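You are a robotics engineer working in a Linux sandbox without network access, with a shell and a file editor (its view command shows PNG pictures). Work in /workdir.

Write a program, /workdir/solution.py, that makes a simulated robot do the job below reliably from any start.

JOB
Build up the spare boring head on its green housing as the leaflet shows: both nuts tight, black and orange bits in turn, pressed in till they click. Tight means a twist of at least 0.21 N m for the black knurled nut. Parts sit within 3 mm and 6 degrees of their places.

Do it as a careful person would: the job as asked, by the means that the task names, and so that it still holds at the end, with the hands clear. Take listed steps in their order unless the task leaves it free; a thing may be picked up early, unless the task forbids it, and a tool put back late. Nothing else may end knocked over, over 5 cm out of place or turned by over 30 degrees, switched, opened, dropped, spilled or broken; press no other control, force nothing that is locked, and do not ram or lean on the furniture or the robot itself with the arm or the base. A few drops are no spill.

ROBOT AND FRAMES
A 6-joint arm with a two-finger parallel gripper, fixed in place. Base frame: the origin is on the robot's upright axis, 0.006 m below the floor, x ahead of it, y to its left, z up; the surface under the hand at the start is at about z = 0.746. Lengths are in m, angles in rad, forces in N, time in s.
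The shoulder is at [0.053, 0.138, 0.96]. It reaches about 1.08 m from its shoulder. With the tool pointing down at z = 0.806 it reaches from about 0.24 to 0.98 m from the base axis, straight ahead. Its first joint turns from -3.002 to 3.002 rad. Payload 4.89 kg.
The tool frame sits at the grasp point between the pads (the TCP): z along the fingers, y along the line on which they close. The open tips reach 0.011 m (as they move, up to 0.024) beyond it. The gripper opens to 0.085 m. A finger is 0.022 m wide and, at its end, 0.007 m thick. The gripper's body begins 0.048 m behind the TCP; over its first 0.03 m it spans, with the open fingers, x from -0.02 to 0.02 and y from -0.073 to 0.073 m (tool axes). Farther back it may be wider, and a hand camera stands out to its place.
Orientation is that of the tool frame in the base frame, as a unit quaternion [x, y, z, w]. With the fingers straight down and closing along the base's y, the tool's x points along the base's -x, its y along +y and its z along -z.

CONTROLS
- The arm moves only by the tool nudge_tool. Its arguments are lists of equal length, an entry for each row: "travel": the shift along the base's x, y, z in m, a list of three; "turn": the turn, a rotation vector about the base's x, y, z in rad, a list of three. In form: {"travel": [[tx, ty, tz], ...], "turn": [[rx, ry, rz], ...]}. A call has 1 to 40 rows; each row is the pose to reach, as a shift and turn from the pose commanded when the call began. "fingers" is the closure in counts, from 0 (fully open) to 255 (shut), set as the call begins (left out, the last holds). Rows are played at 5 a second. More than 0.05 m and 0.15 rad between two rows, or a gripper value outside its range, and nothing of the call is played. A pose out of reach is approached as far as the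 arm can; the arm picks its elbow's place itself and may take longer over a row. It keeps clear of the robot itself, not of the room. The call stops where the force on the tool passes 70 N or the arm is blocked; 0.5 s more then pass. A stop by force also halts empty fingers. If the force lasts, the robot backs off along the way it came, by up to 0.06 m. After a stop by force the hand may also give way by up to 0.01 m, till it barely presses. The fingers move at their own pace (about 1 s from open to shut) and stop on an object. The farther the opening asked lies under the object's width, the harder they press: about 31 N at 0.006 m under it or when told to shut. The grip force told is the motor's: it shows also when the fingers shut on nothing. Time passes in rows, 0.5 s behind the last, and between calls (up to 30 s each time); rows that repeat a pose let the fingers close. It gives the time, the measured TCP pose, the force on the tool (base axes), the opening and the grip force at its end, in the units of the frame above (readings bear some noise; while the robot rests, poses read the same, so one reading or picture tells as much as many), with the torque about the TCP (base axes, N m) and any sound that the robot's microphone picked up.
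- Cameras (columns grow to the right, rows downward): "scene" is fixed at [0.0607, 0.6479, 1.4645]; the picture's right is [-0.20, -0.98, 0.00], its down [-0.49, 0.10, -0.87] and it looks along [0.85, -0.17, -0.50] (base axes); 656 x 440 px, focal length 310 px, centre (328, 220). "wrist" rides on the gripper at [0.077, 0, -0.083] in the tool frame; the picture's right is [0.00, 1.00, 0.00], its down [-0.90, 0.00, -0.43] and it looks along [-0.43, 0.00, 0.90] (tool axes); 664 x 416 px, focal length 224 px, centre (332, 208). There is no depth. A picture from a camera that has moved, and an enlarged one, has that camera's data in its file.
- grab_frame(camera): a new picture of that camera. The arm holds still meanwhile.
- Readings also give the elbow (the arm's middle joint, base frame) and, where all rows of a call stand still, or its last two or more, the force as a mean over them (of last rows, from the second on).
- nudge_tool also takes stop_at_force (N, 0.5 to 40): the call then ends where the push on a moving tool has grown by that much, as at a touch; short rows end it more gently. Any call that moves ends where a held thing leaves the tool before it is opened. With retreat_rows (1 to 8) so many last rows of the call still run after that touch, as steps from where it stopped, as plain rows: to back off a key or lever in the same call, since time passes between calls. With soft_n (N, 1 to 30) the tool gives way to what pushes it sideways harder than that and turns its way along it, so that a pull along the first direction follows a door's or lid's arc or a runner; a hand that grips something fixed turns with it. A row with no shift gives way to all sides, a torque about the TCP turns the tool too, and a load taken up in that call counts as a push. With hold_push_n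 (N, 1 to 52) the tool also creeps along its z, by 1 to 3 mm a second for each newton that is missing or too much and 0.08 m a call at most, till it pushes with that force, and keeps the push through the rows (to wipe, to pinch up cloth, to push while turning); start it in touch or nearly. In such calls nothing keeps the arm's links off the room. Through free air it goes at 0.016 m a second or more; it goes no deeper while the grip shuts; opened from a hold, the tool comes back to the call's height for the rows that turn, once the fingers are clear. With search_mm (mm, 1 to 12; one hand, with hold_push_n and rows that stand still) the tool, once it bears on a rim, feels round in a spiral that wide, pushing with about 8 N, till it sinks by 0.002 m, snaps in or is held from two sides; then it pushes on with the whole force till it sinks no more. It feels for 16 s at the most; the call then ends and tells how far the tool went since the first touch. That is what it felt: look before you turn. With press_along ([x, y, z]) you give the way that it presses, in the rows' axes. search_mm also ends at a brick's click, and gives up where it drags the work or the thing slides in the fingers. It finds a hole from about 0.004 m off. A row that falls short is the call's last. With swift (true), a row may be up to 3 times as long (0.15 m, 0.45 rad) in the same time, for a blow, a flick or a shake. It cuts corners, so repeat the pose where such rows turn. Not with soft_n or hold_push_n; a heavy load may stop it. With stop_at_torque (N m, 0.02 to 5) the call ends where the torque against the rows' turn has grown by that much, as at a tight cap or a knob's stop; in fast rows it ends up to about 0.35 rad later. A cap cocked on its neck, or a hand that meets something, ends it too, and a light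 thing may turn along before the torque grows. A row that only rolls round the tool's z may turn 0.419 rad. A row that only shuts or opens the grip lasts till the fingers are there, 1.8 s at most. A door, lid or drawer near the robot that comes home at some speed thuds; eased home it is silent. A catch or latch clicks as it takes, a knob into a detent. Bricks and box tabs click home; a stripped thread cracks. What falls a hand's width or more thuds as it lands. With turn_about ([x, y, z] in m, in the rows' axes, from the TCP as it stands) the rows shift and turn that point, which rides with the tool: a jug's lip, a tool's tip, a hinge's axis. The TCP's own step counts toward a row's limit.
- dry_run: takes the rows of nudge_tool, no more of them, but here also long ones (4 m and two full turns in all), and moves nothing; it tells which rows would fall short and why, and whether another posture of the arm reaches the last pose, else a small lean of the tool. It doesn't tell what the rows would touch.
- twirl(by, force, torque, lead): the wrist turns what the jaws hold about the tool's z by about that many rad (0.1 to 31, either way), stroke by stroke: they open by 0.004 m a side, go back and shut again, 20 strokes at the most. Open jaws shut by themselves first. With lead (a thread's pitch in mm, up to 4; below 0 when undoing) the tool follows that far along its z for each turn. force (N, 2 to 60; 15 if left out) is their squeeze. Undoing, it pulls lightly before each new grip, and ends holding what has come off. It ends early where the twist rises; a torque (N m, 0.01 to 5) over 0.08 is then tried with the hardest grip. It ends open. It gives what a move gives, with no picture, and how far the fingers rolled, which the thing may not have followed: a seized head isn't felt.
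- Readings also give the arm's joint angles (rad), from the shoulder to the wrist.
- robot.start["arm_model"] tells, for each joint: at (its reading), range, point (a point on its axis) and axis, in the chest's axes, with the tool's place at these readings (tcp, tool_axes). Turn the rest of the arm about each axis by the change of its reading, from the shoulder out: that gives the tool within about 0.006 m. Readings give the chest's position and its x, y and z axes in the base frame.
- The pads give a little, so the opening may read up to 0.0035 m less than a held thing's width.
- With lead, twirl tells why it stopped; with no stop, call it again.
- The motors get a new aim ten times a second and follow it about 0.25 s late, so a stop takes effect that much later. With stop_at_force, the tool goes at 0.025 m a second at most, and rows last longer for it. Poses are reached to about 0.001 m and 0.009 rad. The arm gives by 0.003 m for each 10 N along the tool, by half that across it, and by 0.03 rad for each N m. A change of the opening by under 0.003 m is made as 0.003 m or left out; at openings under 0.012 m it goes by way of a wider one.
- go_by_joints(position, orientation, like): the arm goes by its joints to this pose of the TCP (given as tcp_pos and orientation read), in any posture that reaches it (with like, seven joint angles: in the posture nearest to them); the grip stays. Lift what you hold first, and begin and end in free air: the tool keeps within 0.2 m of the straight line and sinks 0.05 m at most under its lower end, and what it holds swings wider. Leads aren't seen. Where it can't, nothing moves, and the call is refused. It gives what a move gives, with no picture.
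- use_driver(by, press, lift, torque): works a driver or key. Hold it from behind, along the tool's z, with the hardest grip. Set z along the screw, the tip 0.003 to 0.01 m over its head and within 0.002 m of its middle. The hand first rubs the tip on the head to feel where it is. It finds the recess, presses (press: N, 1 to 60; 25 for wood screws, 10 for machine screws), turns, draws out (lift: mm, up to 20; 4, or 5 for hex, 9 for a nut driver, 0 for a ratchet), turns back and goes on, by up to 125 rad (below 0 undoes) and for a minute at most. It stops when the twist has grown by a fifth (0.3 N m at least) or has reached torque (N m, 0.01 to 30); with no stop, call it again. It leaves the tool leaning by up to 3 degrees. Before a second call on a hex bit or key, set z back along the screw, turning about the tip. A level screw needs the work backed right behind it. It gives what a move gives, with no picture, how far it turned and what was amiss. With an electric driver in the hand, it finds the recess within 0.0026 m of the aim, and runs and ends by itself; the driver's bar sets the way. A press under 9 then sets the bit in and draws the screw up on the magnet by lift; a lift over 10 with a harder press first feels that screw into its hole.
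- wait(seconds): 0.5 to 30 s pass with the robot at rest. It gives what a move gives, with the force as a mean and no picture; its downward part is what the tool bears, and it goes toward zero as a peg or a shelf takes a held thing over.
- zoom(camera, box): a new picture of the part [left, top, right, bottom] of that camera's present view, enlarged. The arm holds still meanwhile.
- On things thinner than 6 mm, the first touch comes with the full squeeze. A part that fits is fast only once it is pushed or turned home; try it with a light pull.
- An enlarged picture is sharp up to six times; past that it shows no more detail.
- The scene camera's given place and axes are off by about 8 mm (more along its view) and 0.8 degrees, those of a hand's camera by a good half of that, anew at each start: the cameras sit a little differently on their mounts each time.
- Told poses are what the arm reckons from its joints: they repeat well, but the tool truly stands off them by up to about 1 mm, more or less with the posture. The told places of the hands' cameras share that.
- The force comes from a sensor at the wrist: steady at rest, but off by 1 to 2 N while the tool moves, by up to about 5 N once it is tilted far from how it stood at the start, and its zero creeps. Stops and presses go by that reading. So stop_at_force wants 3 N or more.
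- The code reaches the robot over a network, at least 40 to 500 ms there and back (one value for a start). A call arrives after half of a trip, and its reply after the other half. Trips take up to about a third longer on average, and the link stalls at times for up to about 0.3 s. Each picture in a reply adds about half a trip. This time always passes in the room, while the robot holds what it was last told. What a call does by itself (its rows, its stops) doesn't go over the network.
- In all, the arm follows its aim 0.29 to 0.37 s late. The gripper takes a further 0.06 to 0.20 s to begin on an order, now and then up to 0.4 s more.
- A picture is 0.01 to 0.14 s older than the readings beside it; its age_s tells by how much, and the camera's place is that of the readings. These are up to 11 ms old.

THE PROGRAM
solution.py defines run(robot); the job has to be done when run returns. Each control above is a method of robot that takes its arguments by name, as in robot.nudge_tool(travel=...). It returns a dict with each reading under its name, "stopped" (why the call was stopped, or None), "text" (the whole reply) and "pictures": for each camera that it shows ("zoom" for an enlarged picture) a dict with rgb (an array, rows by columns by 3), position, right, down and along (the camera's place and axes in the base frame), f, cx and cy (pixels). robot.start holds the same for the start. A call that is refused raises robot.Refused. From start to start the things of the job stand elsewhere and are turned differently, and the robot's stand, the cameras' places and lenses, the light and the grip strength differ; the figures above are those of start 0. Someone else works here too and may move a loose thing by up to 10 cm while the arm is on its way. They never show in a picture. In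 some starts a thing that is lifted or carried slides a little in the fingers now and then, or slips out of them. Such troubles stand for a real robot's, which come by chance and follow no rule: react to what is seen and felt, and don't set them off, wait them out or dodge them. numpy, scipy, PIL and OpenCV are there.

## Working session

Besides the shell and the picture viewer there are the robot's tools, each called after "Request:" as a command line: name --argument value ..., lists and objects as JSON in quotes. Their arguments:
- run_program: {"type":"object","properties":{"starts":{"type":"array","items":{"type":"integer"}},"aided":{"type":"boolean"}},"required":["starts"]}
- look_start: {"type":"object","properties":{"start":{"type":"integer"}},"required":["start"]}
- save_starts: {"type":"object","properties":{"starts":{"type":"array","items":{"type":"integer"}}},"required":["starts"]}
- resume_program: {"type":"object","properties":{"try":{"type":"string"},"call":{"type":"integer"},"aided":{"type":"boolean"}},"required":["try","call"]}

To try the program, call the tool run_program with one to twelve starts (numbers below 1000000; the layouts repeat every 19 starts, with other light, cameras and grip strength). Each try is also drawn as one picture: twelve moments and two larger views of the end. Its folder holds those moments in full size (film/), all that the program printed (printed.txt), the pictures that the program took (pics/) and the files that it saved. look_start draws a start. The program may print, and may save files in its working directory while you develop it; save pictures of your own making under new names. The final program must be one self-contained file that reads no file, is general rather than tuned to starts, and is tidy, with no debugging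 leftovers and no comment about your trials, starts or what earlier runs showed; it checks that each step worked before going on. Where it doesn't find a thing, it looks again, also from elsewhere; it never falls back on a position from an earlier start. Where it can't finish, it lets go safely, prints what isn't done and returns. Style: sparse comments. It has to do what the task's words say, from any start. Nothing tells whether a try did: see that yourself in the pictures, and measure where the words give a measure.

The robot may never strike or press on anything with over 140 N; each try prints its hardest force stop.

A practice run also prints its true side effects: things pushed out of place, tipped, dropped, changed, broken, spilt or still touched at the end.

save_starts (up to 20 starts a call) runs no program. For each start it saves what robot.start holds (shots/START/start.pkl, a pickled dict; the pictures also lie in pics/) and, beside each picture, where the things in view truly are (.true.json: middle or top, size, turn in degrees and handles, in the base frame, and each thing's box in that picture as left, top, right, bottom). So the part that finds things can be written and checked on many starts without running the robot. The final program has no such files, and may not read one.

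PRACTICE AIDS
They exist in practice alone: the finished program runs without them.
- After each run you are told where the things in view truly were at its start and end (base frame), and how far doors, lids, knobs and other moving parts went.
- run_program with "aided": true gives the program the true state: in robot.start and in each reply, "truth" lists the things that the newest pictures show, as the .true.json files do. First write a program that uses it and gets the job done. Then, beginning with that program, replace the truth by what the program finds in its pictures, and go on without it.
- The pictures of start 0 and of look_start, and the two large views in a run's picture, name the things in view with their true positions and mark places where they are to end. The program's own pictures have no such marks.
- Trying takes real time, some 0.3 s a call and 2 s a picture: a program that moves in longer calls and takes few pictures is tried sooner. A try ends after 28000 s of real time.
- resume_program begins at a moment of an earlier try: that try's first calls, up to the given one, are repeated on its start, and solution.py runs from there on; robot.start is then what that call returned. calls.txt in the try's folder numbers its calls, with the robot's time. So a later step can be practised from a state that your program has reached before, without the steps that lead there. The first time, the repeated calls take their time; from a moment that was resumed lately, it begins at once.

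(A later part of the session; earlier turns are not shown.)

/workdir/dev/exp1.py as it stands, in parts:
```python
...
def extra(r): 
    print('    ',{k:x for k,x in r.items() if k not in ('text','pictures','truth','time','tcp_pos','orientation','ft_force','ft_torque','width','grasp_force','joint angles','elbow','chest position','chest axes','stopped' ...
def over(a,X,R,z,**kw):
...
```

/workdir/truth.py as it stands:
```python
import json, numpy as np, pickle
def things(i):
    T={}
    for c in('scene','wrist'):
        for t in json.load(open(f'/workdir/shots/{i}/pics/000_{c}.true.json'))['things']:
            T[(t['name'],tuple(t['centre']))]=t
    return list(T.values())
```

View /workdir/a.png

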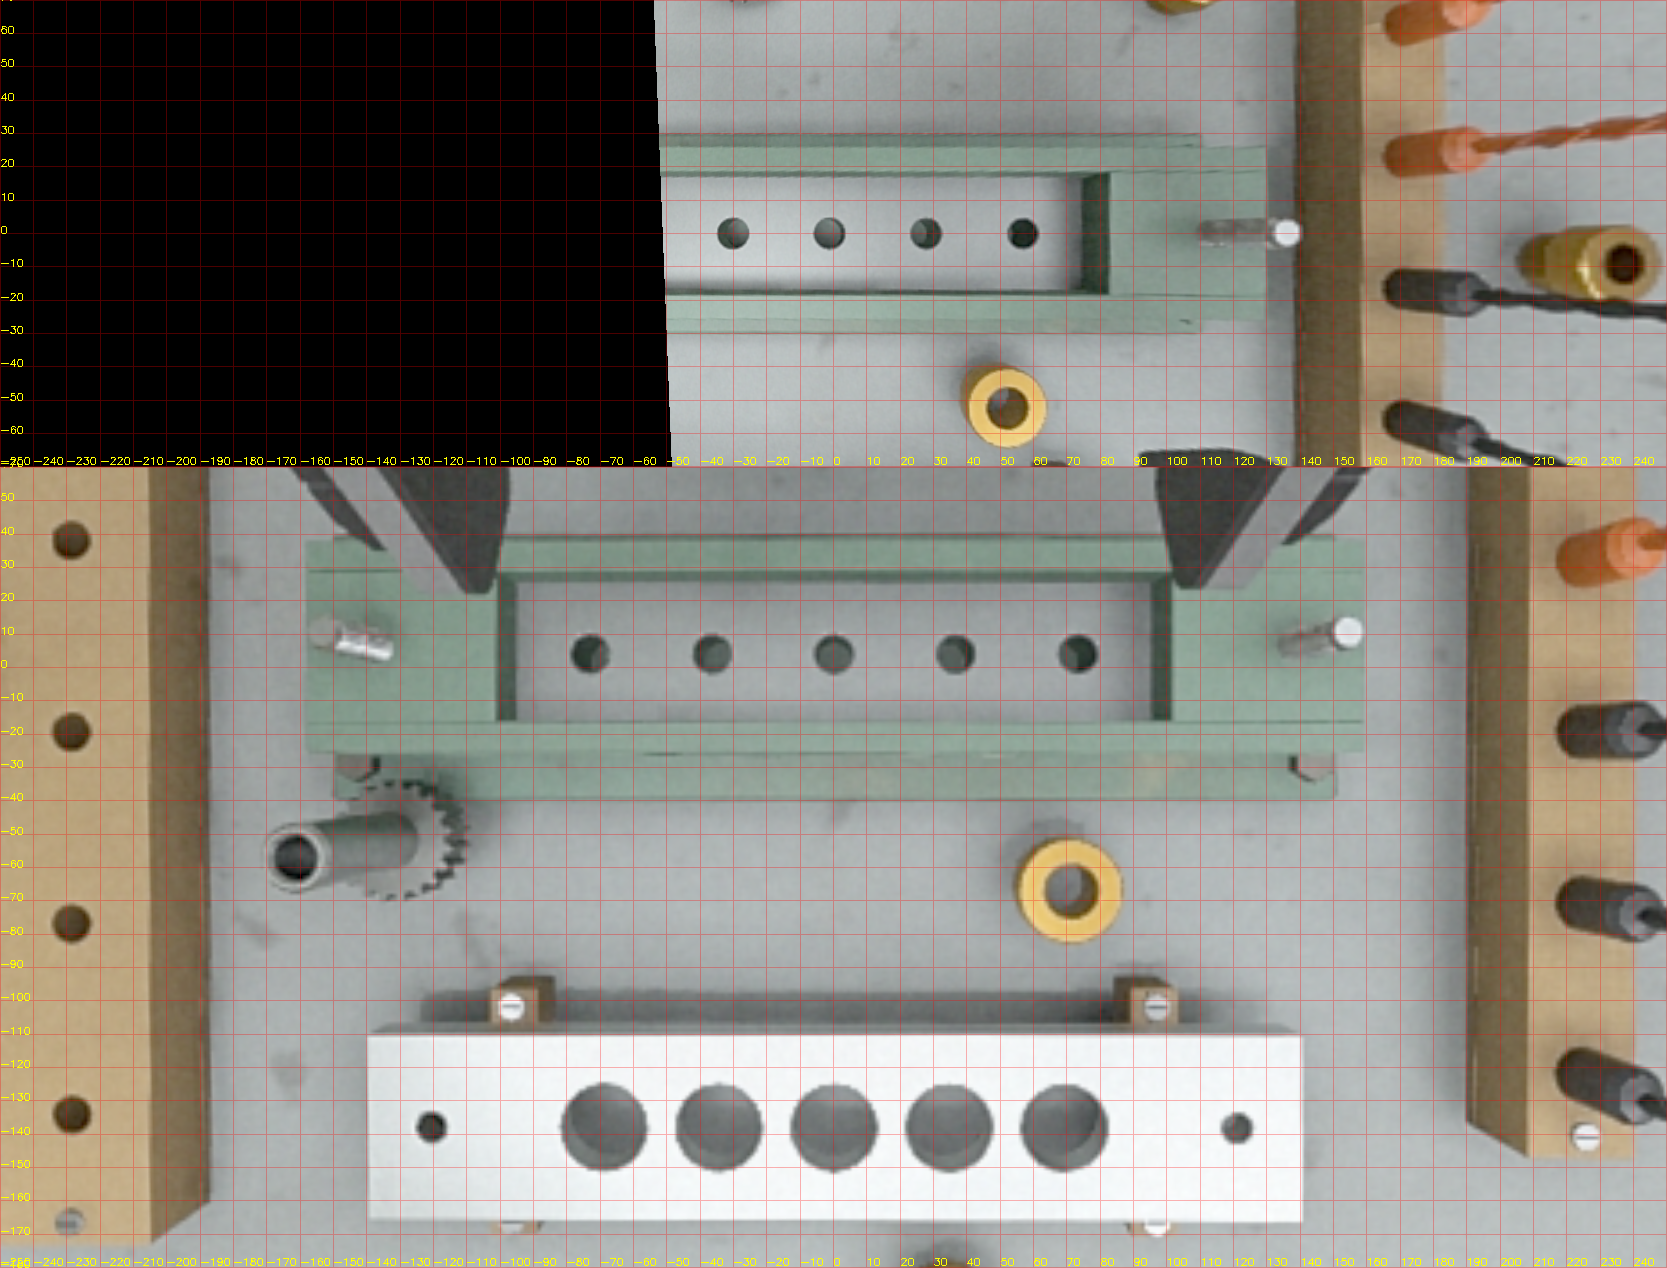

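```bash
cd /workdir && mkdir -p src && cat > src/10_head.py <<'E'
"""Builds up the spare boring head: spindles, cover, nuts, bushes, bits.

All work is done in the bench frame: its origin lies on the bench under the middle bore,
x runs along the bores toward the bit rack, y points to the leaflet and z up.
"""
from functools import cached_property, lru_cache

import cv2
import numpy as np
from scipy import ndimage
from scipy.optimize import least_squares
from scipy.spatial.transform import Rotation

MM = 0.001
EX, EY, UP = np.eye(3)
DOWN = np.diag([-1.0, 1.0, -1.0])
ROUGH_BENCH_Z = 0.743

# The fixture
BORES = np.array([[32 * k, 0, 38] for k in range(-2, 3)]) * MM
STUDS = np.array([[-112, 0, 52], [112, 0, 52]]) * MM
RACK_HOLES = np.array([[-215, 54 * k - 20, 23] for k in range(-2, 3)]) * MM
BIT_HOLES = np.array([[210, 48 * k - 20, 23] for k in range(-2, 3)]) * MM
COVER_HOLES = np.array([[x, 0, 0] for x in (-64, -32, 0, 32, 64, -112, 112)]) * MM
COVER_RADII = np.array([12.35] * 5 + [4.55] * 2) * MM
COVER_RESTING = np.array([0, -130, 25.6]) * MM
COVER_FITTED = np.array([0, 0, 62]) * MM

E
cat > src/20_geom.py <<'E'

class GiveUp(Exception):
    pass


def unit(v):
    return v / np.maximum(np.linalg.norm(v, axis=-1, keepdims=True), 1e-12)


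def rot(vector):
    return Rotation.from_rotvec(vector).as_matrix()


def rotvec(matrix):
    return Rotation.from_matrix(matrix).as_rotvec()


def swing(a, b):
    """The shortest turn that takes direction a to direction b, as a rotation vector."""
    normal = np.cross(a, b)
    return unit(normal) * np.arctan2(np.linalg.norm(normal), a @ b)


def across(axis):
    first = unit(np.cross(EY if abs(axis[1]) < 0.9 else EX, axis))
    return first, np.cross(axis, first)


def ring(n, axis=UP):
    first, second = across(axis)
    angle = (np.arange(n) + 0.5)[:, None] * 2 * np.pi / n
    return np.cos(angle) * first + np.sin(angle) * second


def span(half, step):
    return np.arange(-round(half / step), round(half / step) + 1) * step


def grid(xs, ys, zs=(0.0,)):
    return np.stack(np.meshgrid(xs, ys, zs, indexing="ij"), -1)


def at_height(p, z):
    return np.array([p[0], p[1], z])


def flat_distance(a, b):
    return np.linalg.norm((a - b)[..., :2], axis=-1)


def tool(yaw, pitch=0.0):
    return rot(UP * yaw) @ rot(EY * pitch) @ DOWN

E
cat > src/30_view.py <<'E'

class View:
    """A picture with its camera placed in the bench frame."""

    def __init__(self, picture, frame, mount=np.zeros(6)):
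        self.picture = picture
        self.rgb = picture["rgb"].astype(np.float32)
        self.f = picture["f"]
        self.centre = np.array([picture["cx"], picture["cy"]]) - 0.5
        left, _, right = np.linalg.svd(np.array([picture[k] for k in ("right", "down", "along")]).T)
        self.told_axes = left @ right
        self.maps = {}
        self.place(frame, mount)

    def place(self, frame, mount):
        turn = rot(-UP * frame[3])
        self.eye = turn @ (self.picture["position"] + self.told_axes @ mount[:3] - frame[:3])
        self.axes = turn @ self.told_axes @ rot(mount[3:])
        return self

    def project(self, points):
        q = (points - self.eye) @ self.axes
        return q[..., :2] / np.maximum(q[..., 2:], 1e-4) * self.f + self.centre

    def on_level(self, pixels, z):
        n = (pixels - self.centre) / self.f
        ray = np.concatenate([n, np.ones_like(n[..., :1])], -1) @ self.axes.T
        return self.eye + ray * ((z - self.eye[2]) / ray[..., 2])[..., None]

    def scale(self, point):
        return self.f / max((point - self.eye) @ self.axes[:, 2], 0.02)

    def shows(self, points, margin=2):
        pixels = self.project(points)
        return np.all((pixels > margin) & (pixels < np.array(self.rgb.shape[1::-1]) - 1 - margin), -1)

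    @staticmethod
    def read(image, pixels):
        flat = np.clip(pixels.reshape(-1, 2), -9, 9999).astype(np.float32)
        padded = np.pad(flat, ((0, -len(flat) % 256), (0, 0))).reshape(-1, 256, 2)
        values = cv2.remap(image, padded, None, cv2.INTER_LINEAR)
        return values.reshape(-1, *image.shape[2:])[:len(flat)].reshape(pixels.shape[:-1] + image.shape[2:])

    def sample(self, image, points):
        return self.read(image, self.project(points))

    @cached_property
    def log(self):
        return np.log(self.rgb + 12)

    @cached_property
    def grey(self):
        return self.log.mean(2)

    @cached_property
    def chroma(self):
        return blur(self.log[..., ::2] - self.log[..., 1:2], 1.0)


def blur(image, sigma):
    return cv2.GaussianBlur(image, (0, 0), sigma)


def find_fixture(view):
    """Matches the green housing between its two wooden racks; gives a score and a frame."""
    cell = 0.006
    x, y, _ = np.moveaxis(grid(span(0.27, cell), span(0.15, cell) - 0.02)[:, :, 0], -1, 0)
    template = np.zeros(x.shape + (2,), np.float32)
    template[(abs(x) < 0.15) & (abs(y) < 0.04)] = -0.36, -0.24
    template[(abs(x) < 0.08) & (abs(y) < 0.016)] = -0.15, -0.1
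    template[(abs(x + 0.215) < 0.022) & (abs(y + 0.02) < 0.142)] = 0.24, -0.5
    template[(abs(x - 0.21) < 0.014) & (abs(y + 0.02) < 0.118)] = 0.24, -0.5
    template = blur(template, 1.2)
    cells = grid(span(0.66, cell), span(0.66, cell))[:, :, 0]
    middle = np.array([0.5, 0.25, ROUGH_BENCH_Z + 0.022])
    best = -1.0, None
    for yaw in np.radians(np.arange(-180, 180, 3)):
        points = middle + cells @ rot(UP * yaw).T
        plan = view.sample(view.chroma, points)
        plan[::2, ::2] += 0.05
        match = cv2.matchTemplate(plan, template, cv2.TM_CCOEFF_NORMED)
        i, j = np.unravel_index(match.argmax(), match.shape)
        if match[i, j] > best[0]:
            origin = points[i + x.shape[0] // 2, j + x.shape[1] // 2] + rot(UP * yaw) @ EY * 0.02
            best = match[i, j], np.array([origin[0], origin[1], ROUGH_BENCH_Z, yaw])
    return best


def match_holes(view, holes, radius, shifts, yaws):
    """Shifts and turns a pattern of dark holes onto the picture; gives the moved holes."""
    size = radius * view.scale(holes.mean(0))
    closed = cv2.morphologyEx(blur(view.grey, 0.25 * size), cv2.MORPH_CLOSE,
                              cv2.getStructuringElement(cv2.MORPH_ELLIPSE, (int(3 * size) | 1,) * 2))
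    blob = blur(view.grey, 1.3 * size) - blur(view.grey, 0.55 * size)
    dark = np.sqrt(np.clip(np.minimum(blob, closed - blur(view.grey, 0.55 * size)), 0, None))
    best = -1.0, None
    for yaw in yaws:
        moved = (holes - holes.mean(0)) @ rot(UP * yaw).T + holes.mean(0) + shifts.reshape(-1, 1, 3)
        score = view.sample(dark, moved).mean(1)
        if score.max() > best[0]:
            best = score.max(), moved[score.argmax()]
    return best[1]


def fit_hole(view, centre, radius, reach=0.003, axis=UP):
    """The middle of a hole near the given place, or None if no clean rim of that size is there."""
    spokes = ring(48, axis)
    design = np.c_[ring(48)[:, :2], np.ones(48)]
    rows, size = np.arange(48), radius
    for half in (reach, 0.0015, 0.001):
        steps = np.linspace(-half, half, 41)
        points = centre + spokes[:, None] * (size + steps)[:, None]
        if not view.shows(points).all():
            return None
        slope = ndimage.gaussian_filter1d(view.sample(view.rgb, points).mean(-1), 2.5, axis=1, order=1)
        peak = np.clip(slope.argmax(1), 1, 39)
        before, top, after = (slope[rows, peak + k] for k in (-1, 0, 1))
        fraction = np.clip(0.5 * (before - after) / np.minimum(before - 2 * top + after, -1e-6), -1, 1)
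        offsets = steps[peak] + fraction * half / 20
        weights = np.ones(48)
        for _ in range(8):
            change = np.linalg.lstsq(design * weights[:, None], offsets * weights, rcond=None)[0]
            misfit = offsets - design @ change
            scatter = max(1.5 * np.median(abs(misfit)), 3e-5)
            weights = 1 / (1 + (misfit / scatter / 2) ** 2)
        centre, size = centre + change[:2] @ np.array(across(axis)), size + change[2]
    return centre if scatter < 0.25 * MM and abs(size - radius) < 0.4 * MM + 0.08 * radius else None

E
cat > dev/build.py <<'E'
import glob,sys
s=''.join(open(f).read() for f in sorted(glob.glob('/workdir/src/*.py')))
open('/workdir/dev/sol.py','w').write(s)
if len(sys.argv)>1:
    for f in sys.argv[1:]:
        if f!='final': s+='\n\n'+open(f).read()
    open('/workdir/solution.py','w').write(s)
E
cat > dev/t_fix.py <<'E'
import sys,os,pickle,time; sys.path.insert(0,'.')
from sol import *
from truth import things
for i in sorted(map(int,os.listdir('shots'))):
    d=pickle.load(open(f'shots/{i}/start.pkl','rb'))
    cov=[t for t in things(i) if 'cover' in t['name']][0]
    y=np.radians(cov['yaw']); H=np.array(cov['centre'])+rot(UP*y)@EY*.13
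    o=[]; t0=time.time()
    for c in('scene','wrist'):
        s,f=find_fixture(View(d['pictures'][c],np.zeros(4)))
        o.append('%s %.2f %s %6.1f'%(c,s,((f[:2]-H[:2])*1000).round(),np.degrees(f[3]-y)))
    print(i,o,round(time.time()-t0,1))
E
python3 dev/build.py; python3 dev/t_fix.py
```

```text
0 ['scene 0.77 [ 25. -14.]   -1.0', 'wrist 0.72 [ 7. -1.]   -1.0'] 1.2
1 ['scene 0.76 [ 14. -15.]   -1.0', 'wrist 0.65 [-3.  7.]    2.0'] 1.1
2 ['scene 0.77 [24.  0.]   -1.0', 'wrist 0.76 [0. 1.]   -1.0'] 1.2
3 ['scene 0.68 [-10.  15.]   -1.0', 'wrist 0.67 [-15.  -3.]   -1.0'] 1.1
4 ['scene 0.72 [-11.   2.]   -1.0', 'wrist 0.68 [-23.   9.]   -1.0'] 1.1
5 ['scene 0.71 [-7. 12.]    0.0', 'wrist 0.76 [-6.  0.]    0.0'] 1.1
6 ['scene 0.66 [  3. -43.]    0.0', 'wrist 0.72 [ 3. -1.]    0.0'] 1.1
7 ['scene 0.64 [ -6. -35.]    1.0', 'wrist 0.71 [23. -3.]   -2.0'] 1.1
8 ['scene 0.74 [  1. -21.]   -1.0', 'wrist 0.74 [-9. -2.]   -1.0'] 1.1
9 ['scene 0.73 [ 2. -2.]   -1.0', 'wrist 0.60 [-8. 10.]    2.0'] 1.1
10 ['scene 0.77 [-11. -12.]    0.0', 'wrist 0.67 [-22.  -4.]   -3.0'] 1.1
11 ['scene 0.71 [  1. -38.]    0.0', 'wrist 0.63 [-11.  -2.]    0.0'] 1.0
12 ['scene 0.75 [-6.  2.]    0.0', 'wrist 0.58 [-2.  6.] -183.0'] 1.1
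13 ['scene 0.74 [23.  6.]    2.0', 'wrist 0.69 [-1. -0.]    2.0'] 1.1
14 ['scene 0.75 [ 1. -9.]   -1.0', 'wrist 0.76 [ 6. -2.]   -1.0'] 1.1
15 ['scene 0.76 [-5.  1.]   -1.0', 'wrist 0.56 [-4. 13.]  179.0'] 1.1
16 ['scene 0.69 [ -8. -23.]   -1.0', 'wrist 0.75 [-1. -5.]   -1.0'] 1.0
17 ['scene 0.75 [4. 4.]    0.0', 'wrist 0.55 [ 0. -2.]  180.0'] 1.0
18 ['scene 0.73 [ -9. -10.]    0.0', 'wrist 0.67 [-9.  8.]    0.0'] 1.0
19 ['scene 0.68 [-19. -47.]   -1.0', 'wrist 0.68 [ 1. -6.]   -1.0'] 1.1
20 ['scene 0.74 [-11.  -4.]   -1.0', 'wrist 0.53 [ 2. 15.]  179.0'] 1.1
21 ['scene 0.74 [-11.   8.]   -1.0', 'wrist 0.66 [-0. -5.]   -1.0'] 1.1
22 ['scene 0.77 [6. 3.]    2.0', 'wrist 0.69 [-15.   3.]   -1.0'] 1.0
28 ['scene 0.75 [  3. -19.]    2.0', 'wrist 0.68 [-7. -3.]  176.0'] 1.0
31 ['scene 0.70 [-25.  13.]    0.0', 'wrist 0.65 [ 6. -3.]    0.0'] 1.1
34 ['scene 0.75 [ -5. -11.]   -1.0', 'wrist 0.68 [-24.   3.]    2.0'] 1.1
38 ['scene 0.58 [-44. -64.]   -1.0', 'wrist 0.70 [-4.  6.]   -1.0'] 1.0
47 ['scene 0.74 [-5.  4.]   -1.0', 'wrist 0.53 [-3. 10.]  179.0'] 1.1
50 ['scene 0.78 [ 6. -3.]    0.0', 'wrist 0.71 [0. 2.]    0.0'] 1.0
53 ['scene 0.78 [-11. -17.]   -1.0', 'wrist 0.68 [-0.  6.]    2.0'] 1.1
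57 ['scene 0.76 [ 7. -7.]   -1.0', 'wrist 0.75 [-5. -0.]   -1.0'] 1.0
66 ['scene 0.76 [-13.   3.]    2.0', 'wrist 0.72 [ 6. -0.]    2.0'] 1.0
69 ['scene 0.71 [ 6. -3.]    0.0', 'wrist 0.72 [-6. -4.]    0.0'] 1.0
72 ['scene 0.77 [ 0. -5.]   -1.0', 'wrist 0.56 [-18.   0.]   -1.0'] 1.0
```

```bash
cd /workdir && ls -la . src dev runs && cat src/*.py && cat dev/build.py
```

```text
.:
total 5872
drwxr-xr-x  8 agent agent    4096 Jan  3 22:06 .
drwxr-xr-x 22 root  root     4096 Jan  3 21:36 ..
-rw-r--r--  1 agent agent 1981947 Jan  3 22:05 a.png
-rw-r--r--  1 agent agent 3983736 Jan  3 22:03 b.png
drwxr-xr-x  2 agent agent    4096 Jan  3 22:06 dev
-rw-r--r--  1 agent agent     657 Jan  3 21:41 mont.py
drwxr-xr-x  2 agent agent    4096 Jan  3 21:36 pics
drwxr-xr-x 11 agent agent    4096 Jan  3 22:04 runs
drwxr-xr-x 36 agent agent    4096 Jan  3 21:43 shots
-rw-r--r--  1 agent agent    3238 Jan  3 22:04 solution.py
drwxr-xr-x  2 agent agent    4096 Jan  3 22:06 src
drwxr-xr-x  3 agent agent    4096 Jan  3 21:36 start0
-rw-r--r--  1 agent agent     254 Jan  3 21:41 truth.py

dev:
total 68
drwxr-xr-x 2 agent agent 4096 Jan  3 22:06 .
drwxr-xr-x 8 agent agent 4096 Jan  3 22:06 ..
-rw-r--r-- 1 agent agent  640 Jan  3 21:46 ba0.npz
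-rw-r--r-- 1 agent agent 1666 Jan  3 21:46 ba0.py
-rw-r--r-- 1 agent agent 2111 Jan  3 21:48 base0.py
-rw-r--r-- 1 agent agent  272 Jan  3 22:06 build.py
-rw-r--r-- 1 agent agent 4525 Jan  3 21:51 exp1.py
-rw-r--r-- 1 agent agent 1753 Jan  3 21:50 geo1.py
-rw-r--r-- 1 agent agent  464 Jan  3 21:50 geo2.py
-rw-r--r-- 1 agent agent  659 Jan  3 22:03 geo3.py
-rw-r--r-- 1 agent agent  686 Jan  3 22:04 geo4.py
-rw-r--r-- 1 agent agent  972 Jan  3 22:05 geo5.py
-rw-r--r-- 1 agent agent 7969 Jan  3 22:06 sol.py
-rw-r--r-- 1 agent agent  571 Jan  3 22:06 t_fix.py
-rw-r--r-- 1 agent agent 2299 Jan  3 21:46 vis0.py

runs:
total 44
drwxr-xr-x 11 agent agent 4096 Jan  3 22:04 .
drwxr-xr-x  8 agent agent 4096 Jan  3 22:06 ..
drwxr-xr-x  4 agent agent 4096 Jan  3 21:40 002_start0
drwxr-xr-x  4 agent agent 4096 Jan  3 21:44 004_start0
drwxr-xr-x  4 agent agent 4096 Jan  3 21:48 005_start0
drwxr-xr-x  4 agent agent 4096 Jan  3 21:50 006_start0
drwxr-xr-x  4 agent agent 4096 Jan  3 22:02 007_start0
drwxr-xr-x  4 agent agent 4096 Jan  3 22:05 008_start1
drwxr-xr-x  4 agent agent 4096 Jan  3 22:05 008_start2
drwxr-xr-x  4 agent agent 4096 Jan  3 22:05 008_start3
drwxr-xr-x  4 agent agent 4096 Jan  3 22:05 008_start4

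src:
total 24
drwxr-xr-x 2 agent agent 4096 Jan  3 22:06 .
drwxr-xr-x 8 agent agent 4096 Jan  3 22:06 ..
-rw-r--r-- 1 agent agent 1035 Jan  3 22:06 10_head.py
-rw-r--r-- 1 agent agent 1186 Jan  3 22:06 20_geom.py
-rw-r--r-- 1 agent agent 5748 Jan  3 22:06 30_view.py
"""Builds up the spare boring head: spindles, cover, nuts, bushes, bits.

All work is done in the bench frame: its origin lies on the bench under the middle bore,
x runs along the bores toward the bit rack, y points to the leaflet and z up.
"""
from functools import cached_property, lru_cache

import cv2
import numpy as np
from scipy import ndimage
from scipy.optimize import least_squares
from scipy.spatial.transform import Rotation

MM = 0.001
EX, EY, UP = np.eye(3)
DOWN = np.diag([-1.0, 1.0, -1.0])
ROUGH_BENCH_Z = 0.743

# The fixture
BORES = np.array([[32 * k, 0, 38] for k in range(-2, 3)]) * MM
STUDS = np.array([[-112, 0, 52], [112, 0, 52]]) * MM
RACK_HOLES = np.array([[-215, 54 * k - 20, 23] for k in range(-2, 3)]) * MM
BIT_HOLES = np.array([[210, 48 * k - 20, 23] for k in range(-2, 3)]) * MM
COVER_HOLES = np.array([[x, 0, 0] for x in (-64, -32, 0, 32, 64, -112, 112)]) * MM
COVER_RADII = np.array([12.35] * 5 + [4.55] * 2) * MM
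COVER_RESTING = np.array([0, -130, 25.6]) * MM
COVER_FITTED = np.array([0, 0, 62]) * MM


class GiveUp(Exception):
    pass


def unit(v):
    return v / np.maximum(np.linalg.norm(v, axis=-1, keepdims=True), 1e-12)


def rot(vector):
    return Rotation.from_rotvec(vector).as_matrix()


def rotvec(matrix):
    return Rotation.from_matrix(matrix).as_rotvec()


def swing(a, b):
    """The shortest turn that takes direction a to direction b, as a rotation vector."""
    normal = np.cross(a, b)
    return unit(normal) * np.arctan2(np.linalg.norm(normal), a @ b)


def across(axis):
    first = unit(np.cross(EY if abs(axis[1]) < 0.9 else EX, axis))
    return first, np.cross(axis, first)


def ring(n, axis=UP):
    first, second = across(axis)
    angle = (np.arange(n) + 0.5)[:, None] * 2 * np.pi / n
    return np.cos(angle) * first + np.sin(angle) * second


def span(half, step):
    return np.arange(-round(half / step), round(half / step) + 1) * step


def grid(xs, ys, zs=(0.0,)):
    return np.stack(np.meshgrid(xs, ys, zs, indexing="ij"), -1)


def at_height(p, z):
    return np.array([p[0], p[1], z])


def flat_distance(a, b):
    return np.linalg.norm((a - b)[..., :2], axis=-1)


def tool(yaw, pitch=0.0):
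    return rot(UP * yaw) @ rot(EY * pitch) @ DOWN


class View:
    """A picture with its camera placed in the bench frame."""

    def __init__(self, picture, frame, mount=np.zeros(6)):
        self.picture = picture
        self.rgb = picture["rgb"].astype(np.float32)
        self.f = picture["f"]
        self.centre = np.array([picture["cx"], picture["cy"]]) - 0.5
        left, _, right = np.linalg.svd(np.array([picture[k] for k in ("right", "down", "along")]).T)
        self.told_axes = left @ right
        self.maps = {}
        self.place(frame, mount)

    def place(self, frame, mount):
        turn = rot(-UP * frame[3])
        self.eye = turn @ (self.picture["position"] + self.told_axes @ mount[:3] - frame[:3])
        self.axes = turn @ self.told_axes @ rot(mount[3:])
        return self

    def project(self, points):
        q = (points - self.eye) @ self.axes
        return q[..., :2] / np.maximum(q[..., 2:], 1e-4) * self.f + self.centre

    def on_level(self, pixels, z):
        n = (pixels - self.centre) / self.f
        ray = np.concatenate([n, np.ones_like(n[..., :1])], -1) @ self.axes.T
        return self.eye + ray * ((z - self.eye[2]) / ray[..., 2])[..., None]

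    def scale(self, point):
        return self.f / max((point - self.eye) @ self.axes[:, 2], 0.02)

    def shows(self, points, margin=2):
        pixels = self.project(points)
        return np.all((pixels > margin) & (pixels < np.array(self.rgb.shape[1::-1]) - 1 - margin), -1)

    @staticmethod
    def read(image, pixels):
        flat = np.clip(pixels.reshape(-1, 2), -9, 9999).astype(np.float32)
        padded = np.pad(flat, ((0, -len(flat) % 256), (0, 0))).reshape(-1, 256, 2)
        values = cv2.remap(image, padded, None, cv2.INTER_LINEAR)
        return values.reshape(-1, *image.shape[2:])[:len(flat)].reshape(pixels.shape[:-1] + image.shape[2:])

    def sample(self, image, points):
        return self.read(image, self.project(points))

    @cached_property
    def log(self):
        return np.log(self.rgb + 12)

    @cached_property
    def grey(self):
        return self.log.mean(2)

    @cached_property
    def chroma(self):
        return blur(self.log[..., ::2] - self.log[..., 1:2], 1.0)


def blur(image, sigma):
    return cv2.GaussianBlur(image, (0, 0), sigma)


def find_fixture(view):
    """Matches the green housing between its two wooden racks; gives a score and a frame."""
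    cell = 0.006
    x, y, _ = np.moveaxis(grid(span(0.27, cell), span(0.15, cell) - 0.02)[:, :, 0], -1, 0)
    template = np.zeros(x.shape + (2,), np.float32)
    template[(abs(x) < 0.15) & (abs(y) < 0.04)] = -0.36, -0.24
    template[(abs(x) < 0.08) & (abs(y) < 0.016)] = -0.15, -0.1
    template[(abs(x + 0.215) < 0.022) & (abs(y + 0.02) < 0.142)] = 0.24, -0.5
    template[(abs(x - 0.21) < 0.014) & (abs(y + 0.02) < 0.118)] = 0.24, -0.5
    template = blur(template, 1.2)
    cells = grid(span(0.66, cell), span(0.66, cell))[:, :, 0]
    middle = np.array([0.5, 0.25, ROUGH_BENCH_Z + 0.022])
    best = -1.0, None
    for yaw in np.radians(np.arange(-180, 180, 3)):
        points = middle + cells @ rot(UP * yaw).T
        plan = view.sample(view.chroma, points)
        plan[::2, ::2] += 0.05
        match = cv2.matchTemplate(plan, template, cv2.TM_CCOEFF_NORMED)
        i, j = np.unravel_index(match.argmax(), match.shape)
        if match[i, j] > best[0]:
            origin = points[i + x.shape[0] // 2, j + x.shape[1] // 2] + rot(UP * yaw) @ EY * 0.02
            best = match[i, j], np.array([origin[0], origin[1], ROUGH_BENCH_Z, yaw])
    return best


def match_holes(view, holes, radius, shifts, yaws):
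    """Shifts and turns a pattern of dark holes onto the picture; gives the moved holes."""
    size = radius * view.scale(holes.mean(0))
    closed = cv2.morphologyEx(blur(view.grey, 0.25 * size), cv2.MORPH_CLOSE,
                              cv2.getStructuringElement(cv2.MORPH_ELLIPSE, (int(3 * size) | 1,) * 2))
    blob = blur(view.grey, 1.3 * size) - blur(view.grey, 0.55 * size)
    dark = np.sqrt(np.clip(np.minimum(blob, closed - blur(view.grey, 0.55 * size)), 0, None))
    best = -1.0, None
    for yaw in yaws:
        moved = (holes - holes.mean(0)) @ rot(UP * yaw).T + holes.mean(0) + shifts.reshape(-1, 1, 3)
        score = view.sample(dark, moved).mean(1)
        if score.max() > best[0]:
            best = score.max(), moved[score.argmax()]
    return best[1]


def fit_hole(view, centre, radius, reach=0.003, axis=UP):
    """The middle of a hole near the given place, or None if no clean rim of that size is there."""
    spokes = ring(48, axis)
    design = np.c_[ring(48)[:, :2], np.ones(48)]
    rows, size = np.arange(48), radius
    for half in (reach, 0.0015, 0.001):
        steps = np.linspace(-half, half, 41)
        points = centre + spokes[:, None] * (size + steps)[:, None]
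        if not view.shows(points).all():
            return None
        slope = ndimage.gaussian_filter1d(view.sample(view.rgb, points).mean(-1), 2.5, axis=1, order=1)
        peak = np.clip(slope.argmax(1), 1, 39)
        before, top, after = (slope[rows, peak + k] for k in (-1, 0, 1))
        fraction = np.clip(0.5 * (before - after) / np.minimum(before - 2 * top + after, -1e-6), -1, 1)
        offsets = steps[peak] + fraction * half / 20
        weights = np.ones(48)
        for _ in range(8):
            change = np.linalg.lstsq(design * weights[:, None], offsets * weights, rcond=None)[0]
            misfit = offsets - design @ change
            scatter = max(1.5 * np.median(abs(misfit)), 3e-5)
            weights = 1 / (1 + (misfit / scatter / 2) ** 2)
        centre, size = centre + change[:2] @ np.array(across(axis)), size + change[2]
    return centre if scatter < 0.25 * MM and abs(size - radius) < 0.4 * MM + 0.08 * radius else None

import glob,sys
s=''.join(open(f).read() for f in sorted(glob.glob('/workdir/src/*.py')))
open('/workdir/dev/sol.py','w').write(s)
if len(sys.argv)>1:
    for f in sys.argv[1:]:
        if f!='final': s+='\n\n'+open(f).read()
    open('/workdir/solution.py','w').write(s)
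```

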